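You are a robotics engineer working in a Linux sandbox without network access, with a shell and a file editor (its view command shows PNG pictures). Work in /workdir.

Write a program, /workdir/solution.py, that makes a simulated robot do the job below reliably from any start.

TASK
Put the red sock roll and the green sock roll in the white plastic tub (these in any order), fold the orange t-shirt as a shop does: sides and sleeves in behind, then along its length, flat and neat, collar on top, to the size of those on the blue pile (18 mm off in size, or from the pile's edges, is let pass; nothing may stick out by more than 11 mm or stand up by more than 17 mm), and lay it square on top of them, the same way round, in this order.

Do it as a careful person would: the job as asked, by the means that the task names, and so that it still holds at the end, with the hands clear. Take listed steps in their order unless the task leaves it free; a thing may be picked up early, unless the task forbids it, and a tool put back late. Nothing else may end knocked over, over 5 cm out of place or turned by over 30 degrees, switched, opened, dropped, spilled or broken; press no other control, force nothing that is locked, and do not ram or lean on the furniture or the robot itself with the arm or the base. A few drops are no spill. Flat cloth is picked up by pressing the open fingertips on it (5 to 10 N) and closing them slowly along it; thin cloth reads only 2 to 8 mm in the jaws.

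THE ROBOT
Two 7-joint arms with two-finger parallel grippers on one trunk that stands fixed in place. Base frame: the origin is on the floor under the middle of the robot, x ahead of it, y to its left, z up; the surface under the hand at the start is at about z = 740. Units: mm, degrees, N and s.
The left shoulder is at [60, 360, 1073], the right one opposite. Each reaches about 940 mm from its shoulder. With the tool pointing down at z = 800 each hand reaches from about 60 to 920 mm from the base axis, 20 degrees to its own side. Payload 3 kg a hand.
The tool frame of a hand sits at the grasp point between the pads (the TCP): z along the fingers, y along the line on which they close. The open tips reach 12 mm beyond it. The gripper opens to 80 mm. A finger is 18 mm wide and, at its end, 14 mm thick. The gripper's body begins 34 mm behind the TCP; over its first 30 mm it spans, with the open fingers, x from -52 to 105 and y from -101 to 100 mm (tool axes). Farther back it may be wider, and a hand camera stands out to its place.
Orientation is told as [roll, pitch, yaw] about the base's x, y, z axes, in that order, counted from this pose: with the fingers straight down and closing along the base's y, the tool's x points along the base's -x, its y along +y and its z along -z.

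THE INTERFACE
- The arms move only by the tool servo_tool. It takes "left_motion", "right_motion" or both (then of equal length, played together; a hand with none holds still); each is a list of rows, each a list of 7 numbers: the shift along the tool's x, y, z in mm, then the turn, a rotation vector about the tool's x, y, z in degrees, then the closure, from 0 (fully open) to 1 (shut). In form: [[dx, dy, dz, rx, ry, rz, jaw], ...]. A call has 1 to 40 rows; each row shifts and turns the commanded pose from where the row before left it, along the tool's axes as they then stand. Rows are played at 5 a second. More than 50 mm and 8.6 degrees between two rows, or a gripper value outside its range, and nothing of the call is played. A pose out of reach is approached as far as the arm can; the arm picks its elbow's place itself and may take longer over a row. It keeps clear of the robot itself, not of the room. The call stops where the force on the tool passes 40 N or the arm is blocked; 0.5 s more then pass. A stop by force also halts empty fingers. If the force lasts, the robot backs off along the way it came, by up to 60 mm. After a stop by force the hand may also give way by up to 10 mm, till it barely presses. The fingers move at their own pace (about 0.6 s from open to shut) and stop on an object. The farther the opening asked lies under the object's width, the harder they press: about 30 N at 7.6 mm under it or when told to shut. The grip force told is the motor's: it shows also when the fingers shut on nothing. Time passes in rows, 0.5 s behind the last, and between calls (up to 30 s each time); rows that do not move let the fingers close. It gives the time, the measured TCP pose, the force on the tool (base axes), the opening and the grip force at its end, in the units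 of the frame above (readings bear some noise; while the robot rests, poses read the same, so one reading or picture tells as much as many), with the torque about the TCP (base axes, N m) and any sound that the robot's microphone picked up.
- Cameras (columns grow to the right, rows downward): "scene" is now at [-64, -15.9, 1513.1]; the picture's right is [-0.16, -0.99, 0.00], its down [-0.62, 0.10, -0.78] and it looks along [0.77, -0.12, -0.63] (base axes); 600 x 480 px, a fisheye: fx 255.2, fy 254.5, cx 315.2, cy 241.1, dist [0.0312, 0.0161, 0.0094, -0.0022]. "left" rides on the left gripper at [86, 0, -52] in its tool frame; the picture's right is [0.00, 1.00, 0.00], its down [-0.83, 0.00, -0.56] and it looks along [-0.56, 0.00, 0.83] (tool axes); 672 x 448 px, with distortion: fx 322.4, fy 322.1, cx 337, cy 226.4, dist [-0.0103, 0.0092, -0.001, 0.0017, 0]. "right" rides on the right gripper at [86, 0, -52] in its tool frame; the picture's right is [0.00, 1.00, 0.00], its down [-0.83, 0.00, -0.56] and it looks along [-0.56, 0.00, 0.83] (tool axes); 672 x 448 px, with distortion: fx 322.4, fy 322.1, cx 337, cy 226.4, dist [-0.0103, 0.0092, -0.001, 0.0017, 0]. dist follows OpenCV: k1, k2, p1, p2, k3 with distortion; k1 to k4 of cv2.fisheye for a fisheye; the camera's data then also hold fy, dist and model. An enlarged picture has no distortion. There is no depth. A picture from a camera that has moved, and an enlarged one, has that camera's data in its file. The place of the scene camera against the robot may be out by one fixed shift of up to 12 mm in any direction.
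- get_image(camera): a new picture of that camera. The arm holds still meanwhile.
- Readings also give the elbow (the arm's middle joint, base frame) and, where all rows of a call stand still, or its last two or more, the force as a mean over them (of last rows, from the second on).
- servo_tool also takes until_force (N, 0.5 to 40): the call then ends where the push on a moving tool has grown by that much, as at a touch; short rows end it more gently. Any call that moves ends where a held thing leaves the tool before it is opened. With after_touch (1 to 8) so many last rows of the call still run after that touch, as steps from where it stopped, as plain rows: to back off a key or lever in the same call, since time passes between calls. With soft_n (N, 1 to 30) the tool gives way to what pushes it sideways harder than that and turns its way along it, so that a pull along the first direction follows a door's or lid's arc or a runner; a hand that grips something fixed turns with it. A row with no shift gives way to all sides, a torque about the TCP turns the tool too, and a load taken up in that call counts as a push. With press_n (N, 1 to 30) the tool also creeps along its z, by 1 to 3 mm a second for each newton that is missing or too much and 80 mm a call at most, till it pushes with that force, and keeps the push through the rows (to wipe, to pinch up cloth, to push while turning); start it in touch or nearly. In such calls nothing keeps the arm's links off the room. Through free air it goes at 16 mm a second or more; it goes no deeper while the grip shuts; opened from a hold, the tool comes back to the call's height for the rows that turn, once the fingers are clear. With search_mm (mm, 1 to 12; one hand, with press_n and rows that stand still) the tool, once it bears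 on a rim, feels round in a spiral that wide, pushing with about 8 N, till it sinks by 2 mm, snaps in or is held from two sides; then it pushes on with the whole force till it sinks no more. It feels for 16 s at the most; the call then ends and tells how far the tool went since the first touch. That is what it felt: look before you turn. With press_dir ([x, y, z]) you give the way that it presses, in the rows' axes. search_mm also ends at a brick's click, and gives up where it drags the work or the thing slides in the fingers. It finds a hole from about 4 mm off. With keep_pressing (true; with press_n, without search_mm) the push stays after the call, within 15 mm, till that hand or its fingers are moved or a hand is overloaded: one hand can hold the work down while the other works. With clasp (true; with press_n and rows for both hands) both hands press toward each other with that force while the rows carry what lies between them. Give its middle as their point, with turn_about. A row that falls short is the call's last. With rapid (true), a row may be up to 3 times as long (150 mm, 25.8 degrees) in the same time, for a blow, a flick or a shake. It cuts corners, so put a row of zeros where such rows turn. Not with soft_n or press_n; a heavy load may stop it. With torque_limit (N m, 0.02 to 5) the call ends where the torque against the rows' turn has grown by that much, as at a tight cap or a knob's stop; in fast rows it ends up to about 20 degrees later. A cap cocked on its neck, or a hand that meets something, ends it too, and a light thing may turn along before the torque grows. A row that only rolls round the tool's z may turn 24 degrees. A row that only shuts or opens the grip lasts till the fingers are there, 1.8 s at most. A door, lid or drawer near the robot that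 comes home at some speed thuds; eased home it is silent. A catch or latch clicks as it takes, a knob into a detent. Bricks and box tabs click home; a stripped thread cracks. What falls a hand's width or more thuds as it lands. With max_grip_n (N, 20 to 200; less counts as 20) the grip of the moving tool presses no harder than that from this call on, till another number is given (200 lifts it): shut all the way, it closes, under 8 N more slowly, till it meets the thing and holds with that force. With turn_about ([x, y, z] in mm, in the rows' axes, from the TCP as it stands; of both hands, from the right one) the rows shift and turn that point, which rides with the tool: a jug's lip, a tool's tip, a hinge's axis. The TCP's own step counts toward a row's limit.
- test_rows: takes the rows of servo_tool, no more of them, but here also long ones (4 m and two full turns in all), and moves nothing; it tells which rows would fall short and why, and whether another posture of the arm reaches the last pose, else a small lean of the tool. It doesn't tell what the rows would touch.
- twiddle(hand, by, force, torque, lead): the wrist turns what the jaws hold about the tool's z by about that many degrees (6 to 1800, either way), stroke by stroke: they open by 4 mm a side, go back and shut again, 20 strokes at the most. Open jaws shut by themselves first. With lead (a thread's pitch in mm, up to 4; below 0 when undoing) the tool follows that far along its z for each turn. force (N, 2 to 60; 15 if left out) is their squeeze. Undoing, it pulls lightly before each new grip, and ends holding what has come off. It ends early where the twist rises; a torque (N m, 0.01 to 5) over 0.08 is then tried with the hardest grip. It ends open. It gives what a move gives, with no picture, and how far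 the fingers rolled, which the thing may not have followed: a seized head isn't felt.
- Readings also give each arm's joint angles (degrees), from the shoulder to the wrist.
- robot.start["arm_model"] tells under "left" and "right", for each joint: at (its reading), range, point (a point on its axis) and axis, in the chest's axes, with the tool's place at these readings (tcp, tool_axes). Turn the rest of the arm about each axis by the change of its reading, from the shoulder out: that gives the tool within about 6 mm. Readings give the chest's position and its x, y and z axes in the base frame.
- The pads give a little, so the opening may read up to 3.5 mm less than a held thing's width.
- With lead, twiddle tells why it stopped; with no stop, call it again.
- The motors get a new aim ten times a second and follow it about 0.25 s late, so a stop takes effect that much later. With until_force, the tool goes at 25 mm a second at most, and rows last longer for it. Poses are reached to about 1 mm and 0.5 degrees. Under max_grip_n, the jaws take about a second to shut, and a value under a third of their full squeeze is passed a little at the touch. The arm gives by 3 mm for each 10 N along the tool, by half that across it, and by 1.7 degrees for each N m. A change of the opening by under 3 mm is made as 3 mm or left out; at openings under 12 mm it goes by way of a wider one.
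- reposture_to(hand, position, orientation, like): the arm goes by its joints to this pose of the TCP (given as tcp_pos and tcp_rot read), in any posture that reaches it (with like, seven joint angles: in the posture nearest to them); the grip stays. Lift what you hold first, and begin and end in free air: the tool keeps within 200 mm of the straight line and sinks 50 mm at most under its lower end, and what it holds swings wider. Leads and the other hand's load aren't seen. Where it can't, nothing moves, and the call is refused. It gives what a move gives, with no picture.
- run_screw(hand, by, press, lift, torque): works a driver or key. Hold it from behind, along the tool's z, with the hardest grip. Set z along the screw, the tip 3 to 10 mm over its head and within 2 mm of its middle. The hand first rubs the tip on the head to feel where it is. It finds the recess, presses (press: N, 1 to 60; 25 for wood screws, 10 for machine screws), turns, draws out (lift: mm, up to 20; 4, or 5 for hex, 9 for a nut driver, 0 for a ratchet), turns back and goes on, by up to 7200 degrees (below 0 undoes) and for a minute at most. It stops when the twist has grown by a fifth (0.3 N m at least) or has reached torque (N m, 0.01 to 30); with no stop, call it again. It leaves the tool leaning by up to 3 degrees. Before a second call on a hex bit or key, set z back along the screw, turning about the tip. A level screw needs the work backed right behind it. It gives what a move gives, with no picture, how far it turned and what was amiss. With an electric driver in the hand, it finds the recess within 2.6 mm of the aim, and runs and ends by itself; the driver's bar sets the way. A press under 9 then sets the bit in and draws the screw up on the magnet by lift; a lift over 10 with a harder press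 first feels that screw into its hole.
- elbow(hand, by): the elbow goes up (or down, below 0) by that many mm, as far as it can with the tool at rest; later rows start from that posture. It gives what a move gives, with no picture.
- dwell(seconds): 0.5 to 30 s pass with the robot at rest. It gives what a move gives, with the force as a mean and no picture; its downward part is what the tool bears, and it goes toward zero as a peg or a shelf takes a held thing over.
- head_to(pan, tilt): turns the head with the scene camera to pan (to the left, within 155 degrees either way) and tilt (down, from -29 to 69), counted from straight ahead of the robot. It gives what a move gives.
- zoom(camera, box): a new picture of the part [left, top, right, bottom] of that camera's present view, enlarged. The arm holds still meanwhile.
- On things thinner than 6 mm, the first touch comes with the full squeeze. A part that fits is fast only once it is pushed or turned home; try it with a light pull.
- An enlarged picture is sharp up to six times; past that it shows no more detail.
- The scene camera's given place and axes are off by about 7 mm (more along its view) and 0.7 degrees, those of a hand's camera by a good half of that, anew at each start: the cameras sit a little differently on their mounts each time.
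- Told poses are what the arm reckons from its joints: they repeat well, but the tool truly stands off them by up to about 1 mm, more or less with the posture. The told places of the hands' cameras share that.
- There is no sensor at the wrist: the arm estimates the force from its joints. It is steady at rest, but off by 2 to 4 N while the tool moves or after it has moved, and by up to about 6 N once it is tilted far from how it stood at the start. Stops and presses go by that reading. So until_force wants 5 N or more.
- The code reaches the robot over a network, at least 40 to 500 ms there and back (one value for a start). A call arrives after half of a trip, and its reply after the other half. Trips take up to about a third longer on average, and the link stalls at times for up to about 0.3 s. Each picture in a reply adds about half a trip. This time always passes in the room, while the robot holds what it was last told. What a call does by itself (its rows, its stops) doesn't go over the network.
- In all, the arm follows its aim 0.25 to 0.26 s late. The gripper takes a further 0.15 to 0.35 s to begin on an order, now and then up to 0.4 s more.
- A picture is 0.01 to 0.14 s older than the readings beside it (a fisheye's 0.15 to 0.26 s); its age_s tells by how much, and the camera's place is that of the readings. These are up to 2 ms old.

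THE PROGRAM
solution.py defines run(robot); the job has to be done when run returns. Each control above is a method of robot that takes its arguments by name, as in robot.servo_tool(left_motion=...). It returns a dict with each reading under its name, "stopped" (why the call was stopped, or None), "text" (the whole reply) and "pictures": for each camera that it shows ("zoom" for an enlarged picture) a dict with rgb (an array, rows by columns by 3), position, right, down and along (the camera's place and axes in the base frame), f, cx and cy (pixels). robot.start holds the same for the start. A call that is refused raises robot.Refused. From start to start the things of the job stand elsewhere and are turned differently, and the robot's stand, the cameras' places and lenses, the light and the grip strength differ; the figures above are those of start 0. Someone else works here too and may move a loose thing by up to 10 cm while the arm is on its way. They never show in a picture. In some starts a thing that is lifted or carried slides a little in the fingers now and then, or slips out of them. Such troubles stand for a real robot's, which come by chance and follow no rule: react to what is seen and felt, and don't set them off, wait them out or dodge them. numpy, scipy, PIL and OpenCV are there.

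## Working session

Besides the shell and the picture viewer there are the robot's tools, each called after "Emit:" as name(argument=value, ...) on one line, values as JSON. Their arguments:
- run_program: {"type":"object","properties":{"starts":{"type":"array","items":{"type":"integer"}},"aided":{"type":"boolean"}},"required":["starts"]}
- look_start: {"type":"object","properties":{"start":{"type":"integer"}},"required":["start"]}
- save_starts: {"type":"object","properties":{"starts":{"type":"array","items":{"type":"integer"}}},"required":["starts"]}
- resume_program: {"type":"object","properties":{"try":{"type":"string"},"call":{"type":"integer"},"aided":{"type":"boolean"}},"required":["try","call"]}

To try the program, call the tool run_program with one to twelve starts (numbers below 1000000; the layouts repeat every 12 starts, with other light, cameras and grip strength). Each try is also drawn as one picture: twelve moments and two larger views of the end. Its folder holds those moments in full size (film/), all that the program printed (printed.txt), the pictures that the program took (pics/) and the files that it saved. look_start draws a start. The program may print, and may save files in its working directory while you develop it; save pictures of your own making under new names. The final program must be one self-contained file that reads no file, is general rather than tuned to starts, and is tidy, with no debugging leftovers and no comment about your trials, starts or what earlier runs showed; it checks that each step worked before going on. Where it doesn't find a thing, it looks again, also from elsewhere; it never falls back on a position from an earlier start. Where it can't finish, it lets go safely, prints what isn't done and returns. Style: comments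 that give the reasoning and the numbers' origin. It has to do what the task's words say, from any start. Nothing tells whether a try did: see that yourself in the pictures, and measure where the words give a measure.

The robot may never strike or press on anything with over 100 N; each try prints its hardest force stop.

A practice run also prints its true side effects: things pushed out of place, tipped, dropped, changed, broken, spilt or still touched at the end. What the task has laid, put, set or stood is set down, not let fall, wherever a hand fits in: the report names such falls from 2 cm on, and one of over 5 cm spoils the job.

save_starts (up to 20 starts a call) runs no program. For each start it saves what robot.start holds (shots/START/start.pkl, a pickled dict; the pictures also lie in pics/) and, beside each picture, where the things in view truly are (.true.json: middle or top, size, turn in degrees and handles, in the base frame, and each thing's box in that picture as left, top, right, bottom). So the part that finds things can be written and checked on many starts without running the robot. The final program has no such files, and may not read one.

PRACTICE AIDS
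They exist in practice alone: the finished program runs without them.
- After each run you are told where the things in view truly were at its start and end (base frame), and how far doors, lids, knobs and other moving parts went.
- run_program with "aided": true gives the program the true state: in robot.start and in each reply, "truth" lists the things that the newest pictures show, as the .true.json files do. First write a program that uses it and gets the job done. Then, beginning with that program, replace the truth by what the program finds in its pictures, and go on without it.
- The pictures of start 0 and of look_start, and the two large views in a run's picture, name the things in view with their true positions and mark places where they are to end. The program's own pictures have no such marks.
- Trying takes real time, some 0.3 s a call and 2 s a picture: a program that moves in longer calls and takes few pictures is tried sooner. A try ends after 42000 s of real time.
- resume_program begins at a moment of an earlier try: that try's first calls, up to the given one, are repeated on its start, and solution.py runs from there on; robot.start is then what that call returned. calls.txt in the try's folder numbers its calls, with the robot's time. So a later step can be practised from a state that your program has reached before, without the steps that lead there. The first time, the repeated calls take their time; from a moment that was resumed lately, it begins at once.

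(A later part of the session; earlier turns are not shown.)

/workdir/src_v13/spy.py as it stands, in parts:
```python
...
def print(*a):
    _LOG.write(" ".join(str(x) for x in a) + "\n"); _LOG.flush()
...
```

Emit:
run_program(starts=[24,25,26,27,28,29,30,31,32,33,34,35], aided=true)

```text
start 24: the program ran to its end; ended at 837 s after 314 calls; force stops 2, the hardest at 40 N; side effects: wa tee is still touched; picture: runs/027_start24/film.png
truly, at the start (base frame, mm): red sock roll middle [627.0, -194.0, 762.0], turned -79.0 degrees; tub top [941.0, -318.0, 744.0], turned -84.0 degrees; green sock roll middle [760.0, -197.0, 762.0], turned -99.0 degrees; orange t-shirt middle [735.0, 362.0, 769.0], its own corners (two of the hem, then the upper outer ends) [[723.0, 277.0, 746.0], [768.0, 355.0, 758.0], [633.0, 356.0, 745.0], [806.0, 336.0, 745.0]], the middle of its top edge [659.0, 440.0, 747.0], 19% lying open; folded blue t-shirt middle [698.0, -389.0, 771.0], turned -75.0 degrees; folded blue t-shirt middle [705.0, -393.0, 750.0], turned -77.0 degrees; grey laundry basket middle [733.0, 370.0, 770.0], turned -99.0 degrees
truly, at the end (base frame, mm): red sock roll middle [937.0, -356.0, 766.0], turned 7.0 degrees; tub top [941.0, -318.0, 744.0], turned -84.0 degrees; green sock roll middle [927.0, -284.0, 766.0], turned 6.0 degrees; orange t-shirt middle [635.0, -202.0, 825.0], its own corners (two of the hem, then the upper outer ends) [[765.0, -51.0, 746.0], [693.0, 8.0, 741.0], [625.0, -289.0, 741.0], [657.0, -303.0, 826.0]], the middle of its top edge [595.0, -324.0, 980.0], 20% lying open; folded blue t-shirt middle [693.0, -417.0, 771.0], turned -72.0 degrees; folded blue t-shirt middle [702.0, -417.0, 750.0], turned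 -74.0 degrees; white plastic tub middle [941.0, -318.0, 762.0], turned -84.0 degrees

start 25: the program ran to its end; ended at 693 s after 278 calls; force stops 1, the hardest at 40 N; side effects: wa tee is still touched; picture: runs/027_start25/film.png
truly, at the start (base frame, mm): red sock roll middle [669.0, -173.0, 762.0], turned -75.0 degrees; tub top [917.0, -275.0, 744.0], turned -90.0 degrees; green sock roll middle [767.0, -191.0, 762.0], turned -98.0 degrees; orange t-shirt middle [742.0, 318.0, 769.0], its own corners (two of the hem, then the upper outer ends) [[737.0, 233.0, 746.0], [774.0, 314.0, 758.0], [641.0, 304.0, 745.0], [814.0, 297.0, 745.0]], the middle of its top edge [660.0, 390.0, 747.0], 19% lying open; folded blue t-shirt middle [685.0, -374.0, 771.0], turned -83.0 degrees; grey laundry basket middle [739.0, 326.0, 770.0], turned -94.0 degrees; folded blue t-shirt middle [692.0, -378.0, 750.0], turned -86.0 degrees; white plastic tub middle [917.0, -275.0, 762.0], turned -90.0 degrees
truly, at the end (base frame, mm): red sock roll middle [906.0, -237.0, 766.0], turned -1.0 degrees; tub top [916.0, -275.0, 744.0], turned -90.0 degrees; green sock roll middle [904.0, -308.0, 766.0], turned 0.0 degrees; orange t-shirt middle [663.0, -226.0, 825.0], its own corners (two of the hem, then the upper outer ends) [[750.0, -17.0, 742.0], [611.0, -197.0, 745.0], [608.0, -297.0, 1058.0], [745.0, -146.0, 748.0]], the middle of its top edge [646.0, -241.0, 852.0], 22% lying open; folded blue t-shirt middle [682.0, -420.0, 771.0], turned -81.0 degrees; white plastic tub middle [916.0, -275.0, 762.0], turned -90.0 degrees; folded blue t-shirt middle [689.0, -420.0, 750.0], turned -84.0 degrees

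start 26: the program ran to its end; ended at 915 s after 394 calls; force stops 2, the hardest at 40 N; side effects: wa tee is still touched; picture: runs/027_start26/film.png
truly, at the start (base frame, mm): red sock roll middle [624.0, -332.0, 762.0], turned -104.0 degrees; tub top [936.0, -455.0, 744.0], turned -86.0 degrees; green sock roll middle [750.0, -349.0, 762.0], turned -94.0 degrees; orange t-shirt middle [712.0, 191.0, 769.0], its own corners (two of the hem, then the upper outer ends) [[716.0, 105.0, 746.0], [744.0, 190.0, 758.0], [613.0, 165.0, 745.0], [785.0, 178.0, 745.0]], the middle of its top edge [622.0, 253.0, 747.0], 19% lying open; grey laundry basket middle [708.0, 198.0, 770.0], turned -88.0 degrees
truly, at the end (base frame, mm): red sock roll middle [929.0, -492.0, 766.0], turned 4.0 degrees; tub top [935.0, -454.0, 744.0], turned -86.0 degrees; green sock roll middle [922.0, -419.0, 766.0], turned 5.0 degrees; orange t-shirt middle [634.0, -171.0, 816.0], its own corners (two of the hem, then the upper outer ends) [[594.0, -360.0, 823.0], [628.0, -329.0, 1026.0], [719.0, -88.0, 767.0], [708.0, -95.0, 741.0]], the middle of its top edge [669.0, -13.0, 746.0], 23% lying open; folded blue t-shirt middle [679.0, -525.0, 771.0], turned -96.0 degrees; folded blue t-shirt middle [682.0, -526.0, 750.0], turned -98.0 degrees

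start 27: the program ran to its end; ended at 778 s after 341 calls; force stops 0; side effects: none; picture: runs/027_start27/film.png
truly, at the start (base frame, mm): red sock roll middle [621.0, -221.0, 762.0], turned -62.0 degrees; tub top [927.0, -335.0, 744.0], turned -83.0 degrees; green sock roll middle [744.0, -229.0, 762.0], turned -93.0 degrees; orange t-shirt middle [711.0, 285.0, 769.0], its own corners (two of the hem, then the upper outer ends) [[713.0, 199.0, 746.0], [744.0, 283.0, 758.0], [612.0, 262.0, 745.0], [785.0, 270.0, 745.0]], the middle of its top edge [624.0, 350.0, 747.0], 19% lying open; folded blue t-shirt middle [693.0, -427.0, 771.0], turned -89.0 degrees; folded blue t-shirt middle [699.0, -432.0, 750.0], turned -92.0 degrees; grey laundry basket middle [708.0, 292.0, 770.0], turned -90.0 degrees; white plastic tub middle [927.0, -335.0, 762.0], turned -83.0 degrees
truly, at the end (base frame, mm): red sock roll middle [922.0, -375.0, 766.0], turned 8.0 degrees; tub top [926.0, -336.0, 744.0], turned -83.0 degrees; green sock roll middle [911.0, -302.0, 766.0], turned 7.0 degrees; orange t-shirt middle [688.0, 90.0, 761.0], its own corners (two of the hem, then the upper outer ends) [[687.0, 32.0, 741.0], [655.0, 189.0, 753.0], [628.0, -134.0, 778.0], [682.0, 141.0, 741.0]], the middle of its top edge [738.0, 85.0, 778.0], 25% lying open; folded blue t-shirt middle [698.0, -421.0, 771.0], turned -89.0 degrees; folded blue t-shirt middle [703.0, -422.0, 750.0], turned -91.0 degrees; white plastic tub middle [926.0, -336.0, 762.0], turned -83.0 degrees

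start 28: the program ran to its end; ended at 830 s after 362 calls; force stops 1, the hardest at 58 N; side effects: wa tee is still touched; picture: runs/027_start28/film.png
truly, at the start (base frame, mm): red sock roll middle [613.0, -292.0, 762.0], turned -109.0 degrees; tub top [947.0, -403.0, 744.0], turned -96.0 degrees; green sock roll middle [747.0, -297.0, 762.0], turned -94.0 degrees; orange t-shirt middle [723.0, 261.0, 769.0], its own corners (two of the hem, then the upper outer ends) [[707.0, 177.0, 746.0], [755.0, 253.0, 758.0], [621.0, 259.0, 745.0], [792.0, 232.0, 745.0]], the middle of its top edge [650.0, 342.0, 747.0], 19% lying open; grey laundry basket middle [721.0, 269.0, 770.0], turned -101.0 degrees; folded blue t-shirt middle [678.0, -482.0, 771.0], turned -95.0 degrees; folded blue t-shirt middle [684.0, -488.0, 750.0], turned -98.0 degrees
truly, at the end (base frame, mm): red sock roll middle [946.0, -365.0, 766.0], turned -6.0 degrees; tub top [947.0, -403.0, 744.0], turned -96.0 degrees; green sock roll middle [935.0, -436.0, 766.0], turned -6.0 degrees; orange t-shirt middle [634.0, -168.0, 808.0], its own corners (two of the hem, then the upper outer ends) [[726.0, -40.0, 742.0], [669.0, -235.0, 744.0], [601.0, -307.0, 1026.0], [750.0, -65.0, 748.0]], the middle of its top edge [675.0, -224.0, 782.0], 25% lying open; folded blue t-shirt middle [673.0, -480.0, 771.0], turned -94.0 degrees; folded blue t-shirt middle [677.0, -482.0, 750.0], turned -95.0 degrees

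start 29: the program ran to its end; ended at 854 s after 387 calls; force stops 1, the hardest at 40 N; side effects: wa pile was pushed out of place; wa tee is still touched; picture: runs/027_start29/film.png
truly, at the start (base frame, mm): red sock roll middle [625.0, -230.0, 762.0], turned -109.0 degrees; tub top [920.0, -368.0, 744.0], turned -102.0 degrees; green sock roll middle [771.0, -240.0, 762.0], turned -78.0 degrees; orange t-shirt middle [737.0, 255.0, 769.0], its own corners (two of the hem, then the upper outer ends) [[726.0, 170.0, 746.0], [769.0, 248.0, 758.0], [635.0, 247.0, 745.0], [807.0, 229.0, 745.0]], the middle of its top edge [660.0, 332.0, 747.0], 19% lying open; grey laundry basket middle [734.0, 263.0, 770.0], turned -98.0 degrees; folded blue t-shirt middle [683.0, -414.0, 771.0], turned -87.0 degrees; folded blue t-shirt middle [690.0, -419.0, 750.0], turned -90.0 degrees
truly, at the end (base frame, mm): red sock roll middle [920.0, -332.0, 766.0], turned -13.0 degrees; tub top [919.0, -370.0, 744.0], turned -102.0 degrees; green sock roll middle [901.0, -403.0, 766.0], turned -12.0 degrees; orange t-shirt middle [670.0, -207.0, 793.0], its own corners (two of the hem, then the upper outer ends) [[799.0, -148.0, 786.0], [787.0, -247.0, 788.0], [689.0, -155.0, 804.0], [656.0, -237.0, 786.0]], the middle of its top edge [773.0, -187.0, 790.0], 27% lying open; folded blue t-shirt middle [678.0, -212.0, 771.0], turned -87.0 degrees; folded blue t-shirt middle [680.0, -214.0, 750.0], turned -88.0 degrees; white plastic tub middle [919.0, -370.0, 762.0], turned -102.0 degrees

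start 30: the program ran to its end; ended at 854 s after 366 calls; force stops 3, the hardest at 40 N; side effects: wa pile was pushed out of place; picture: runs/027_start30/film.png
truly, at the start (base frame, mm): red sock roll middle [637.0, -39.0, 762.0], turned -91.0 degrees; tub top [935.0, -177.0, 744.0], turned -83.0 degrees; green sock roll middle [760.0, -32.0, 762.0], turned -113.0 degrees; orange t-shirt middle [716.0, 459.0, 769.0], its own corners (two of the hem, then the upper outer ends) [[712.0, 373.0, 746.0], [749.0, 455.0, 758.0], [615.0, 442.0, 745.0], [788.0, 439.0, 745.0]], the middle of its top edge [633.0, 529.0, 747.0], 19% lying open; folded blue t-shirt middle [699.0, -215.0, 771.0], turned -89.0 degrees; folded blue t-shirt middle [705.0, -220.0, 750.0], turned -91.0 degrees; grey laundry basket middle [713.0, 466.0, 770.0], turned -93.0 degrees
truly, at the end (base frame, mm): red sock roll middle [924.0, -143.0, 766.0], turned 7.0 degrees; tub top [935.0, -177.0, 744.0], turned -83.0 degrees; green sock roll middle [939.0, -213.0, 766.0], turned 8.0 degrees; orange t-shirt middle [745.0, 154.0, 744.0], its own corners (two of the hem, then the upper outer ends) [[792.0, 413.0, 749.0], [588.0, 405.0, 748.0], [517.0, 21.0, 744.0], [739.0, 20.0, 754.0]], the middle of its top edge [792.0, -61.0, 742.0], 78% lying open; white plastic tub middle [935.0, -177.0, 762.0], turned -83.0 degrees; grey laundry basket middle [1059.0, 464.0, 770.0], turned -90.0 degrees; folded blue t-shirt middle [693.0, -420.0, 771.0], turned -87.0 degrees; folded blue t-shirt middle [699.0, -422.0, 750.0], turned -88.0 degrees

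start 31: the program ran to its end; ended at 731 s after 276 calls; force stops 1, the hardest at 40 N; side effects: none; picture: runs/027_start31/film.png
truly, at the start (base frame, mm): red sock roll middle [656.0, -175.0, 762.0], turned -72.0 degrees; tub top [940.0, -283.0, 744.0], turned -90.0 degrees; green sock roll middle [746.0, -181.0, 762.0], turned -96.0 degrees; orange t-shirt middle [736.0, 309.0, 769.0], its own corners (two of the hem, then the upper outer ends) [[728.0, 224.0, 746.0], [769.0, 304.0, 758.0], [635.0, 298.0, 745.0], [808.0, 286.0, 745.0]], the middle of its top edge [657.0, 384.0, 747.0], 19% lying open; folded blue t-shirt middle [698.0, -394.0, 771.0], turned -82.0 degrees; folded blue t-shirt middle [705.0, -399.0, 750.0], turned -85.0 degrees; grey laundry basket middle [734.0, 317.0, 770.0], turned -96.0 degrees
truly, at the end (base frame, mm): red sock roll middle [929.0, -245.0, 766.0], turned 2.0 degrees; tub top [940.0, -285.0, 744.0], turned -89.0 degrees; green sock roll middle [929.0, -320.0, 766.0], turned 1.0 degrees; orange t-shirt middle [722.0, 32.0, 757.0], its own corners (two of the hem, then the upper outer ends) [[664.0, 188.0, 742.0], [779.0, 142.0, 741.0], [628.0, 83.0, 741.0], [670.0, 47.0, 778.0]], the middle of its top edge [656.0, -157.0, 743.0], 33% lying open; folded blue t-shirt middle [695.0, -418.0, 771.0], turned -80.0 degrees; folded blue t-shirt middle [702.0, -419.0, 750.0], turned -83.0 degrees; white plastic tub middle [940.0, -285.0, 762.0], turned -89.0 degrees

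start 32: the program ran to its end; ended at 881 s after 380 calls; force stops 0; side effects: wa pile was pushed out of place; wa tee is still touched; picture: runs/027_start32/film.png
truly, at the start (base frame, mm): red sock roll middle [635.0, -121.0, 762.0], turned -111.0 degrees; tub top [943.0, -264.0, 744.0], turned -96.0 degrees; green sock roll middle [737.0, -150.0, 762.0], turned -106.0 degrees; orange t-shirt middle [738.0, 391.0, 769.0], its own corners (two of the hem, then the upper outer ends) [[744.0, 305.0, 746.0], [771.0, 391.0, 758.0], [640.0, 363.0, 745.0], [813.0, 379.0, 745.0]], the middle of its top edge [648.0, 452.0, 747.0], 19% lying open; folded blue t-shirt middle [699.0, -315.0, 771.0], turned -89.0 degrees; folded blue t-shirt middle [705.0, -320.0, 750.0], turned -91.0 degrees; grey laundry basket middle [735.0, 398.0, 770.0], turned -87.0 degrees; white plastic tub middle [943.0, -264.0, 762.0], turned -96.0 degrees
truly, at the end (base frame, mm): red sock roll middle [936.0, -228.0, 766.0], turned -6.0 degrees; tub top [943.0, -266.0, 744.0], turned -95.0 degrees; green sock roll middle [929.0, -299.0, 766.0], turned -4.0 degrees; orange t-shirt middle [628.0, -229.0, 833.0], its own corners (two of the hem, then the upper outer ends) [[708.0, -304.0, 746.0], [605.0, -297.0, 1005.0], [596.0, -312.0, 1032.0], [728.0, -48.0, 741.0]], the middle of its top edge [689.0, -297.0, 799.0], 26% lying open; folded blue t-shirt middle [691.0, -420.0, 771.0], turned -90.0 degrees; folded blue t-shirt middle [696.0, -420.0, 750.0], turned -90.0 degrees; white plastic tub middle [943.0, -266.0, 762.0], turned -95.0 degrees

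start 33: the program ran to its end; ended at 854 s after 323 calls; force stops 0; side effects: wa tee is still touched; picture: runs/027_start33/film.png
truly, at the start (base frame, mm): red sock roll middle [640.0, -228.0, 762.0], turned -105.0 degrees; tub top [937.0, -328.0, 744.0], turned -93.0 degrees; green sock roll middle [754.0, -268.0, 762.0], turned -98.0 degrees; orange t-shirt middle [724.0, 301.0, 769.0], its own corners (two of the hem, then the upper outer ends) [[732.0, 216.0, 746.0], [756.0, 302.0, 758.0], [626.0, 271.0, 745.0], [798.0, 292.0, 745.0]], the middle of its top edge [631.0, 360.0, 747.0], 19% lying open; grey laundry basket middle [720.0, 309.0, 770.0], turned -85.0 degrees
truly, at the end (base frame, mm): red sock roll middle [929.0, -287.0, 766.0], turned -3.0 degrees; tub top [936.0, -330.0, 744.0], turned -92.0 degrees; green sock roll middle [924.0, -365.0, 766.0], turned -3.0 degrees; orange t-shirt middle [621.0, 30.0, 1011.0], its own corners (two of the hem, then the upper outer ends) [[622.0, 286.0, 1099.0], [626.0, 284.0, 880.0], [633.0, -87.0, 777.0], [567.0, -89.0, 1012.0]], the middle of its top edge [628.0, -174.0, 1046.0], 13% lying open

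start 34: the program ran to its end; ended at 994 s after 485 calls; force stops 1, the hardest at 48 N; side effects: wa pile was pushed out of place; wa tee is still touched; picture: runs/027_start34/film.png
truly, at the start (base frame, mm): red sock roll middle [655.0, -141.0, 762.0], turned -112.0 degrees; tub top [909.0, -249.0, 744.0], turned -92.0 degrees; green sock roll middle [777.0, -132.0, 762.0], turned -106.0 degrees; orange t-shirt middle [724.0, 407.0, 769.0], its own corners (two of the hem, then the upper outer ends) [[737.0, 322.0, 746.0], [756.0, 410.0, 758.0], [628.0, 370.0, 745.0], [799.0, 402.0, 745.0]], the middle of its top edge [628.0, 458.0, 747.0], 19% lying open; folded blue t-shirt middle [677.0, -334.0, 771.0], turned -90.0 degrees; folded blue t-shirt middle [683.0, -340.0, 750.0], turned -93.0 degrees; grey laundry basket middle [719.0, 414.0, 770.0], turned -81.0 degrees; white plastic tub middle [909.0, -249.0, 762.0], turned -92.0 degrees
truly, at the end (base frame, mm): red sock roll middle [916.0, -214.0, 766.0], turned -3.0 degrees; tub top [920.0, -250.0, 744.0], turned -94.0 degrees; green sock roll middle [957.0, -121.0, 763.0], turned -55.0 degrees; orange t-shirt middle [769.0, 76.0, 746.0], its own corners (two of the hem, then the upper outer ends) [[802.0, 332.0, 745.0], [671.0, 299.0, 741.0], [571.0, -60.0, 748.0], [762.0, -40.0, 750.0]], the middle of its top edge [812.0, -135.0, 742.0], 67% lying open; white plastic tub middle [920.0, -250.0, 762.0], turned -94.0 degrees; folded blue t-shirt middle [669.0, -420.0, 771.0], turned -89.0 degrees; folded blue t-shirt middle [674.0, -422.0, 750.0], turned -90.0 degrees; grey laundry basket middle [1059.0, 429.0, 770.0], turned -90.0 degrees

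start 35: the program ran to its end; ended at 835 s after 353 calls; force stops 0; side effects: none; picture: runs/027_start35/film.png
truly, at the start (base frame, mm): red sock roll middle [615.0, -332.0, 762.0], turned -116.0 degrees; tub top [941.0, -440.0, 744.0], turned -83.0 degrees; green sock roll middle [757.0, -322.0, 762.0], turned -107.0 degrees; orange t-shirt middle [723.0, 219.0, 769.0], its own corners (two of the hem, then the upper outer ends) [[718.0, 133.0, 746.0], [755.0, 215.0, 758.0], [622.0, 203.0, 745.0], [795.0, 199.0, 745.0]], the middle of its top edge [640.0, 290.0, 747.0], 19% lying open; folded blue t-shirt middle [681.0, -510.0, 771.0], turned -89.0 degrees; folded blue t-shirt middle [688.0, -515.0, 750.0], turned -91.0 degrees; grey laundry basket middle [720.0, 227.0, 770.0], turned -94.0 degrees
truly, at the end (base frame, mm): red sock roll middle [939.0, -476.0, 766.0], turned 8.0 degrees; green sock roll middle [926.0, -403.0, 766.0], turned 9.0 degrees; orange t-shirt middle [660.0, 121.0, 752.0], its own corners (two of the hem, then the upper outer ends) [[593.0, -8.0, 764.0], [718.0, 6.0, 755.0], [608.0, 86.0, 746.0], [691.0, 123.0, 763.0]], the middle of its top edge [652.0, 0.0, 742.0], 28% lying open; grey laundry basket middle [1059.0, 227.0, 770.0], turned -91.0 degrees
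```

```bash
cd /workdir; cat > lg.py <<'E'
import sys,re,glob
run=sys.argv[1]; keys=sys.argv[2].split(',') if len(sys.argv)>2 and sys.argv[2] else None
for d in sorted(glob.glob('runs/%s_start*'%run)):
    if len(sys.argv)>3 and d.split('start')[1] not in sys.argv[3:]: continue
    print('==',d); w=n=t=''
    for l in open(d+'/log.txt'):
        m=re.match(r'\s+#(\d+) \S+ t=([\d.]+).* w=(\d+)',l)
        if m: n,t,w=m[1],m[2],m[3]; continue
        if keys is None or (l.startswith(tuple(keys)) if keys[0]!='-' else not l.startswith(tuple(keys[1:]))): print('#%s w%s'%(n,w),l.rstrip()[:150])
E
python3 lg.py 027 "-,sock [,collar,behind,packet,laying,pat ,stacked,neat,square,stereo,far fold,span,pile [,let_go"
```

```text
== runs/027_start24
#1 w3 variant 24 fold_in_half
#94 w2180 diagonal 520.0
#97 w2467 sleeve [[605.2 -94.5] 39.7 m1.6] [542.0, 182.0]
#105 w3354 spread [[ 742.8 -181.9] 88.3 m0.9] [[ 707.5 -203.4] 75.2 m1.2] 424.667 0.099
#112 w3902 spread [[ 823.8 -204.5] 98.8 m0.9] [[ 813.  -200.7] 97.0 m0.5] 435.849 0.007
#117 w4310 strip [[648.2  51.6] 91.0 490x206]
#117 w4310 The shirt is taken up again: FORCED at fold_in_half
#147 w5625 diagonal 520.0
#150 w5964 sleeve [[802.4 -23.7] 52.4 m3.5] [659.0, 246.0]
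#164 w7251 spread [[ 721.4 -176.8] 90.1 m4.2] [[ 778.7 -197. ] 92.2 m1.0] 404.024 0.013
#173 w7871 spread [[ 711.1 -193.6] 82.3 m1.8] [[ 716.3 -195.3] 82.1 m0.6] 426.502 0.015
#178 w8384 strip [[651.5  42.8] 91.8 507x218] [-107.0, -100.0] [107.0, 98.0] [213.0, 198.0] [247.0, 246.0, 252.0, 224.0, 220.0, 215.0, 212.0, 207.0, 202.0]
#236 w10745 The shirt is taken up again: the folded shirt's edges are not straight
#278 w13305 diagonal 520.0
#281 w13794 sleeve [[702.5 -90.9] 40.4 m1.2] [620.0, 182.0]
#292 w15286 spread [[ 727.8 -173.8] 62.6 m3.3] [[ 885.3 -419.3] 107.6 m3.6] 78.403 0.089
#292 w15286 The shirt is taken up again: the shirt does not lie open
#314 w16522 CUTOFF
== runs/027_start25
#1 w3 variant 25 bring_pile
#94 w2041 diagonal 520.0
#97 w2342 sleeve [[604.8 -93.4] 40.0 m2.1] [543.0, 185.0]
#105 w3393 spread [[ 746.4 -161.9] 80.8 m1.0] [[ 729.2 -174.7] 74.7 m1.2] 422.533 0.099
#112 w3901 spread [[ 823.5 -186. ] 96.7 m0.7] [[ 814.2 -182.2] 96.3 m0.6] 432.722 0.011
#117 w4365 strip [[656.7  70.1] 91.0 489x215] [-105.0, -105.0] [106.0, 97.0] [211.0, 202.0] [241.0, 240.0, 239.0, 239.0, 238.0, 238.0, 237.0, 237.0, 240.0]
#134 w4958 The shirt is taken up again: FORCED at bring_pile
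#164 w7082 diagonal 245.058
#171 w7626 opening the shirt: the shirt is not in view
#197 w9626 diagonal 332.381
#211 w10706 diagonal 520.0
#214 w11130 sleeve [[649.6 -30.4] -2.2 m5.8] [655.0, -83.0]
#238 w13171 diagonal 493.197
#241 w13533 sleeve [[595.4 -64.6] 26.7 m3.4] [570.0, 117.0]
#255 w15492 spread [[695.  -12.4] 65.3 m4.3] [[ 901.1 -240.5] 111.4 m5.2] 82.309 0.011
#255 w15492 The shirt is taken up again: the shirt does not lie open
#278 w16598 CUTOFF
== runs/027_start26
#1 w3 variant 26 pat_flat
#99 w2265 diagonal 520.0
#102 w2575 sleeve [[612.7 -99.9] 40.7 m1.4] [543.0, 178.0]
#110 w3559 spread [[ 740.9 -194.8] 86.1 m1.0] [[ 710.6 -204.4] 76.7 m1.6] 430.368 0.099
#117 w4082 spread [[ 826.5 -202.1] 98.4 m1.2] [[ 809.2 -199.4] 95.7 m0.5] 437.122 0.014
#122 w4515 strip [[657.1  53.9] 90.5 486x216] [-104.0, -104.0] [103.0, 93.0] [207.0, 197.0] [240.0, 237.0, 238.0, 238.0, 238.0, 238.0, 238.0, 238.0, 242.0]
#235 w8094 The shirt is taken up again: a part of the folded shirt stands up
#303 w10467 opening the shirt: the shirt slipped out of the fingers
#319 w11643 diagonal 520.0
#322 w12057 sleeve [[734.3  20.3] 25.7 m6.0] [667.0, -72.0]
#346 w14026 diagonal 520.0
#349 w14476 sleeve [[ 911.6 -164.1] 80.9 m4.3] [662.0, 10.0]
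#365 w15314 opening the shirt: a pinch caught no cloth
#380 w15911 opening the shirt: a pinch caught no cloth
#394 w16683 CUTOFF
== runs/027_start27
#1 w4 variant 27 None
#85 w1911 diagonal 520.0
#88 w2174 sleeve [[624.4 -96.3] 42.0 m0.9] [542.0, 178.0]
#96 w2970 spread [[ 730.8 -180.9] 80.3 m0.8] [[ 705.  -190.8] 72.1 m0.9] 426.663 0.1
#103 w3580 spread [[ 820.5 -198.7] 97.3 m0.9] [[ 811.9 -196.6] 96.2 m0.6] 432.287 0.008
#108 w3924 strip [[655.5  47.3] 90.2 490x218] [-102.0, -108.0] [105.0, 104.0] [208.0, 212.0] [244.0, 242.0, 241.0, 237.0, 237.0, 235.0, 234.0, 234.0, 235.0]
#216 w7917 The shirt is taken up again: a part of the folded shirt stands up
#253 w9804 diagonal 520.0
#256 w10058 sleeve [[602.8 -88.5] 39.1 m2.1] [542.0, 186.0]
#267 w11022 spread [[ 753.3 -186. ] 90.3 m1.3] [[ 676.7 -236.7] 66.6 m2.7] 401.854 0.079
#278 w11941 spread [[ 821.3 -198.1] 97.5 m1.1] [[ 801.5 -201.6] 92.7 m0.8] 434.408 0.013
#278 w11941 The shirt is taken up again: the far side is not folded as it should be
#306 w13166 diagonal 473.62
#309 w13524 sleeve [[693.5  36.2] 3.3 m3.3] [586.0, -19.0]
#335 w15865 diagonal 520.0
#338 w16324 sleeve [[ 582.3 -140.9] 14.0 m4.3] [575.0, -90.0]
#341 w16716 CUTOFF
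== runs/027_start28
#1 w4 variant 28 fold_in_half
#82 w2115 diagonal 520.0
#85 w2379 sleeve [[ 627.3 -105.8] 41.9 m1.4] [543.0, 169.0]
#93 w3329 spread [[ 746.7 -196.1] 88.5 m1.2] [[ 682.2 -223.1] 71.0 m1.1] 419.096 0.099
#100 w3849 spread [[ 825.5 -201.2] 98.0 m1.3] [[ 808.5 -199.9] 95.4 m0.6] 435.341 0.008
#105 w4220 strip [[654.   52.2] 91.6 490x209]
#105 w4220 The shirt is taken up again: FORCED at fold_in_half
#135 w5291 diagonal 520.0
#138 w5561 sleeve [[711.9 -49.7] 45.7 m3.6] [595.0, 216.0]
#152 w6603 spread [[ 821.9 -174.8] 96.8 m3.4] [[ 757.5 -202.2] 86.3 m1.0] 420.866 0.057
#161 w7059 spread [[ 835. -199.] 99.0 m1.5] [[ 828. -199.] 97.4 m0.7] 430.957 0.015
#166 w7566 strip [[656.1  57.3] 92.1 491x210] [-104.0, -102.0] [103.0, 96.0] [207.0, 199.0] [239.0, 238.0, 239.0, 235.0, 236.0, 237.0, 245.0, 243.0, 244.0]
#280 w11309 The shirt is taken up again: a part of the folded shirt stands up
#322 w13598 diagonal 520.0
#325 w14151 sleeve [[772.7 -79.6] 25.1 m5.0] [735.0, 104.0]
#339 w15527 spread [[558.  -94.9] 102.7 m4.9] [[ 592.  -186.5] 51.6 m4.4] 487.32 0.017
#339 w15527 The shirt is taken up again: the shirt does not lie open
#362 w16545 CUTOFF
== runs/027_start29
#1 w4 variant 29 None
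#92 w1952 diagonal 520.0
#95 w2223 sleeve [[617.7 -92.9] 39.6 m1.0] [543.0, 187.0]
#103 w3256 spread [[ 742.2 -185.1] 82.1 m1.1] [[ 721.  -193.3] 75.1 m1.0] 428.009 0.094
#110 w3785 spread [[ 828.3 -201.8] 98.2 m0.9] [[ 811.1 -201.1] 95.9 m1.7] 434.218 0.024
#115 w4261 strip [[652.5  51.3] 92.0 487x211] [-103.0, -100.0] [103.0, 97.0] [207.0, 197.0] [240.0, 238.0, 239.0, 239.0, 238.0, 238.0, 238.0, 238.0, 241.0]
#232 w7897 The shirt is taken up again: a part of the folded shirt stands up
#274 w9625 diagonal 520.0
#277 w9959 sleeve [[854.  -85.7] 65.8 m5.3] [658.0, 101.0]
#291 w11268 spread [[738.3 -62.5] 103.4 m3.0] [[ 718.8 -126.6] 87.4 m2.1] 395.285 0.023
#300 w11923 spread [[ 821.7 -199.7] 95.6 m2.2] [[ 811.2 -201.6] 94.9 m1.0] 427.727 0.07
#309 w12601 spread [[ 825.7 -200.9] 95.3 m1.2] [[ 826.  -196.3] 95.9 m0.7] 430.462 0.011
#314 w13190 strip [[652.  51.] 91.1 488x211] [-98.0, -104.0] [103.0, 101.0] [201.0, 205.0] [241.0, 237.0, 240.0, 234.0, 233.0, 231.0, 231.0, 231.0, 232.0]
#387 w16520 CUTOFF
== runs/027_start30
#1 w5 variant 30 None
#112 w2194 diagonal 520.0
#115 w2478 sleeve [[611.8 -98.5] 41.0 m1.9] [543.0, 180.0]
#123 w3512 spread [[751.4 -67. ] 89.2 m0.9] [[730.1 -85.2] 78.9 m2.0] 426.223 0.098
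#130 w4120 spread [[803.4 -77.5] 96.5 m1.0] [[790.7 -75.8] 94.2 m0.7] 434.421 0.009
#135 w4473 strip [[651.   89.6] 93.2 481x218] [-106.0, -96.0] [104.0, 100.0] [210.0, 197.0] [240.0, 238.0, 236.0, 235.0, 236.0, 236.0, 236.0, 237.0, 237.0]
#262 w7931 DONE
#310 w10337 diagonal 267.652
#326 w11902 diagonal 334.25
#340 w13094 diagonal 520.0
#343 w13439 sleeve [[727.  -57.4] 31.7 m4.7] [632.0, 110.0]
#359 w15729 spread [[746.7  11.3] 95.7 m2.3] [[694.5 -22.3] 79.6 m0.8] 419.44 0.013
#366 w16515 CUTOFF
== runs/027_start31
#1 w4 variant 31 bring_pile
#95 w2231 diagonal 520.0
#98 w2546 sleeve [[620.7 -96.9] 41.9 m1.2] [543.0, 179.0]
#106 w3630 spread [[ 739. -179.] 82.0 m0.8] [[ 723.9 -186.1] 75.0 m0.9] 430.641 0.098
#113 w4208 spread [[ 822.4 -194.8] 98.4 m0.8] [[ 807.7 -193.6] 96.4 m0.8] 434.048 0.01
#118 w4649 strip [[653.4  58.3] 90.5 486x218] [-105.0, -101.0] [106.0, 99.0] [211.0, 201.0] [242.0, 240.0, 240.0, 238.0, 238.0, 238.0, 238.0, 238.0, 240.0]
#135 w5576 The shirt is taken up again: FORCED at bring_pile
#165 w7631 diagonal 286.478
#181 w8933 opening the shirt: the shirt slipped out of the fingers
#209 w10999 diagonal 318.935
#223 w12359 diagonal 520.0
#226 w12737 sleeve [[591.1  16.8] -7.0 m4.7] [600.0, 61.0]
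#240 w14638 spread [[553.4 201.2] 125.0 m6.1] [[ 842.  -411.1] 103.1 m6.4] 241.544 0.005
#240 w14638 The shirt is taken up again: the shirt does not lie open
#270 w15801 diagonal 520.0
#273 w16281 sleeve [[ 838.2 -159.9] 86.7 m3.9] [569.0, -31.0]
#276 w16683 CUTOFF
== runs/027_start32
#1 w3 variant 32 pat_flat
#93 w2120 diagonal 520.0
#96 w2429 sleeve [[604.8 -99. ] 39.9 m2.0] [542.0, 179.0]
#104 w3447 spread [[ 741.9 -161.3] 85.9 m1.6] [[ 702.7 -175.3] 75.2 m1.1] 426.28 0.096
#111 w4030 spread [[ 818.2 -168.1] 97.9 m1.1] [[ 812.3 -164.6] 96.8 m0.6] 433.526 0.013
#116 w4662 strip [[653.2  82. ] 91.9 486x210] [-102.0, -100.0] [101.0, 103.0] [203.0, 203.0] [242.0, 240.0, 241.0, 236.0, 235.0, 235.0, 234.0, 233.0, 233.0]
#169 w7001 The shirt is taken up again: the shirt does not lie square on the pile
#211 w8680 diagonal 520.0
#214 w8988 sleeve [[670.4 -55.8] 32.2 m1.2] [626.0, 212.0]
#225 w9838 spread [[ 769.9 -116.5] 90.8 m2.5] [[ 670.7 -184.9] 58.6 m3.9] 386.958 0.097
#234 w10489 spread [[ 829.5 -166.3] 96.9 m0.9] [[ 837.7 -162.1] 98.6 m1.3] 426.728 0.011
#239 w11073 strip [[655.3  86.5] 92.6 482x220] [-111.0, -101.0] [107.0, 92.0] [218.0, 194.0] [237.0, 237.0, 236.0, 235.0, 234.0, 233.0, 232.0, 230.0, 232.0]
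#348 w15117 The shirt is taken up again: a part of the folded shirt stands up
#380 w16570 CUTOFF
== runs/027_start33
#1 w4 variant 33 pat_flat
#43 w366 socks: a move was cut short: stopped in row 3 (right hand): the held thing left the tool; the commanded pose is now the measured one
#96 w2452 diagonal 520.0
#99 w2818 sleeve [[601.2 -92.1] 38.9 m2.3] [543.0, 186.0]
#107 w3822 spread [[ 737.7 -188. ] 85.4 m1.3] [[ 674.2 -208.4] 68.7 m1.3] 421.828 0.098
#114 w4411 spread [[ 823.4 -199.8] 97.3 m0.9] [[ 811.3 -195.7] 95.5 m0.6] 436.001 0.015
#119 w4959 strip [[656.3  51.6] 91.9 489x215] [-106.0, -104.0] [105.0, 99.0] [211.0, 202.0] [242.0, 238.0, 243.0, 236.0, 234.0, 235.0, 234.0, 234.0, 234.0]
#256 w10752 The shirt is taken up again: FORCED at pat_flat
#302 w13801 diagonal 520.0
#305 w14363 sleeve [[731.6 -89.3] 53.2 m5.8] [612.0, 178.0]
#319 w16242 spread [[ 801.5 -154.3] 98.8 m3.4] [[ 772.4 -191.1] 90.9 m0.5] 407.39 0.031
#323 w16600 CUTOFF
== runs/027_start34
#1 w3 variant 34 None
#188 w1120 The sock rolls are not both in the tub: the sock rolls are not both in the tub
#237 w2954 diagonal 520.0
#240 w3321 sleeve [[ 624.8 -102.3] 41.9 m1.3] [545.0, 172.0]
#251 w4085 spread [[ 744.7 -131.9] 84.6 m1.5] [[ 726.5 -142.8] 77.2 m1.3] 427.583 0.098
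#260 w4718 spread [[ 829.  -156.3] 96.9 m1.0] [[ 820.8 -152.5] 95.9 m0.8] 433.709 0.017
#265 w5402 strip [[652.2  79.9] 91.1 487x207] [-100.0, -102.0] [100.0, 102.0] [200.0, 204.0] [242.0, 239.0, 238.0, 236.0, 234.0, 233.0, 232.0, 230.0, 231.0]
#391 w9332 The shirt is taken up again: a part of the folded shirt stands up
#433 w11390 diagonal 520.0
#436 w11822 sleeve [[791.4 -78.6] 38.0 m4.9] [722.0, 178.0]
#437 w12094 opening the shirt: a move was cut short: stopped in row 24 (right hand): the force on the tool passed its limit at 48 N (the readings are from after t
#451 w13440 diagonal 520.0
#454 w13852 sleeve [[ 618.  -105.5] 42.3 m1.9] [545.0, 169.0]
#465 w14924 spread [[ 742.7 -140.3] 87.1 m0.9] [[ 760.9 -156.2] 82.6 m2.1] 423.336 0.097
#474 w15450 spread [[ 817.5 -146.4] 92.7 m0.8] [[ 869.  -135.9] 100.9 m2.4] 414.175 0.005
#483 w16239 spread [[ 828.  -150.6] 95.0 m1.1] [[ 865.9 -153. ] 99.2 m1.4] 411.579 0.096
#485 w16515 CUTOFF
== runs/027_start35
#1 w4 variant 35 None
#43 w297 socks: a move was cut short: stopped in row 6 (right hand): the held thing left the tool; the commanded pose is now the measured one
#103 w2048 diagonal 520.0
#106 w2320 sleeve [[615.7 -91.6] 40.3 m1.5] [543.0, 186.0]
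#114 w3256 spread [[ 747.7 -187.9] 85.1 m1.1] [[ 740.4 -191.4] 81.0 m0.8] 430.612 0.098
#121 w3742 spread [[ 824.5 -202.2] 97.6 m0.6] [[ 823.9 -196.3] 97.4 m1.0] 433.243 0.013
#126 w4102 strip [[664.3  54.1] 91.2 486x221] [-107.0, -109.0] [109.0, 91.0] [216.0, 199.0] [239.0, 239.0, 239.0, 238.0, 238.0, 237.0, 238.0, 238.0, 240.0]
#223 w7106 The shirt is taken up again: a part of the folded shirt stands up
#265 w9151 diagonal 520.0
#268 w9453 sleeve [[808.2  17.4] 7.9 m4.6] [742.0, -81.0]
#292 w11278 diagonal 520.0
#295 w11676 sleeve [[892.1 -77.1] 67.2 m5.1] [692.0, 130.0]
#309 w13245 spread [[ 704.4 -123. ] 91.7 m4.1] [[ 692.9 -189.1] 79.2 m3.0] 385.531 0.088
#318 w14118 spread [[ 820.  -197.1] 95.4 m1.5] [[ 785.2 -213.3] 91.4 m2.2] 420.96 0.011
#327 w14708 spread [[ 812.9 -198.9] 96.0 m1.0] [[ 823.8 -199.1] 96.4 m0.8] 424.908 0.096
#336 w15199 spread [[ 823.2 -203.8] 95.7 m0.6] [[ 814.5 -202.6] 94.9 m0.8] 430.649 0.014
#341 w15519 strip [[653.8  45.8] 90.3 493x219] [-96.0, -110.0] [107.0, 105.0] [204.0, 215.0] [243.0, 245.0, 236.0, 236.0, 235.0, 235.0, 236.0, 237.0, 237.0]
#353 w16651 CUTOFF
```

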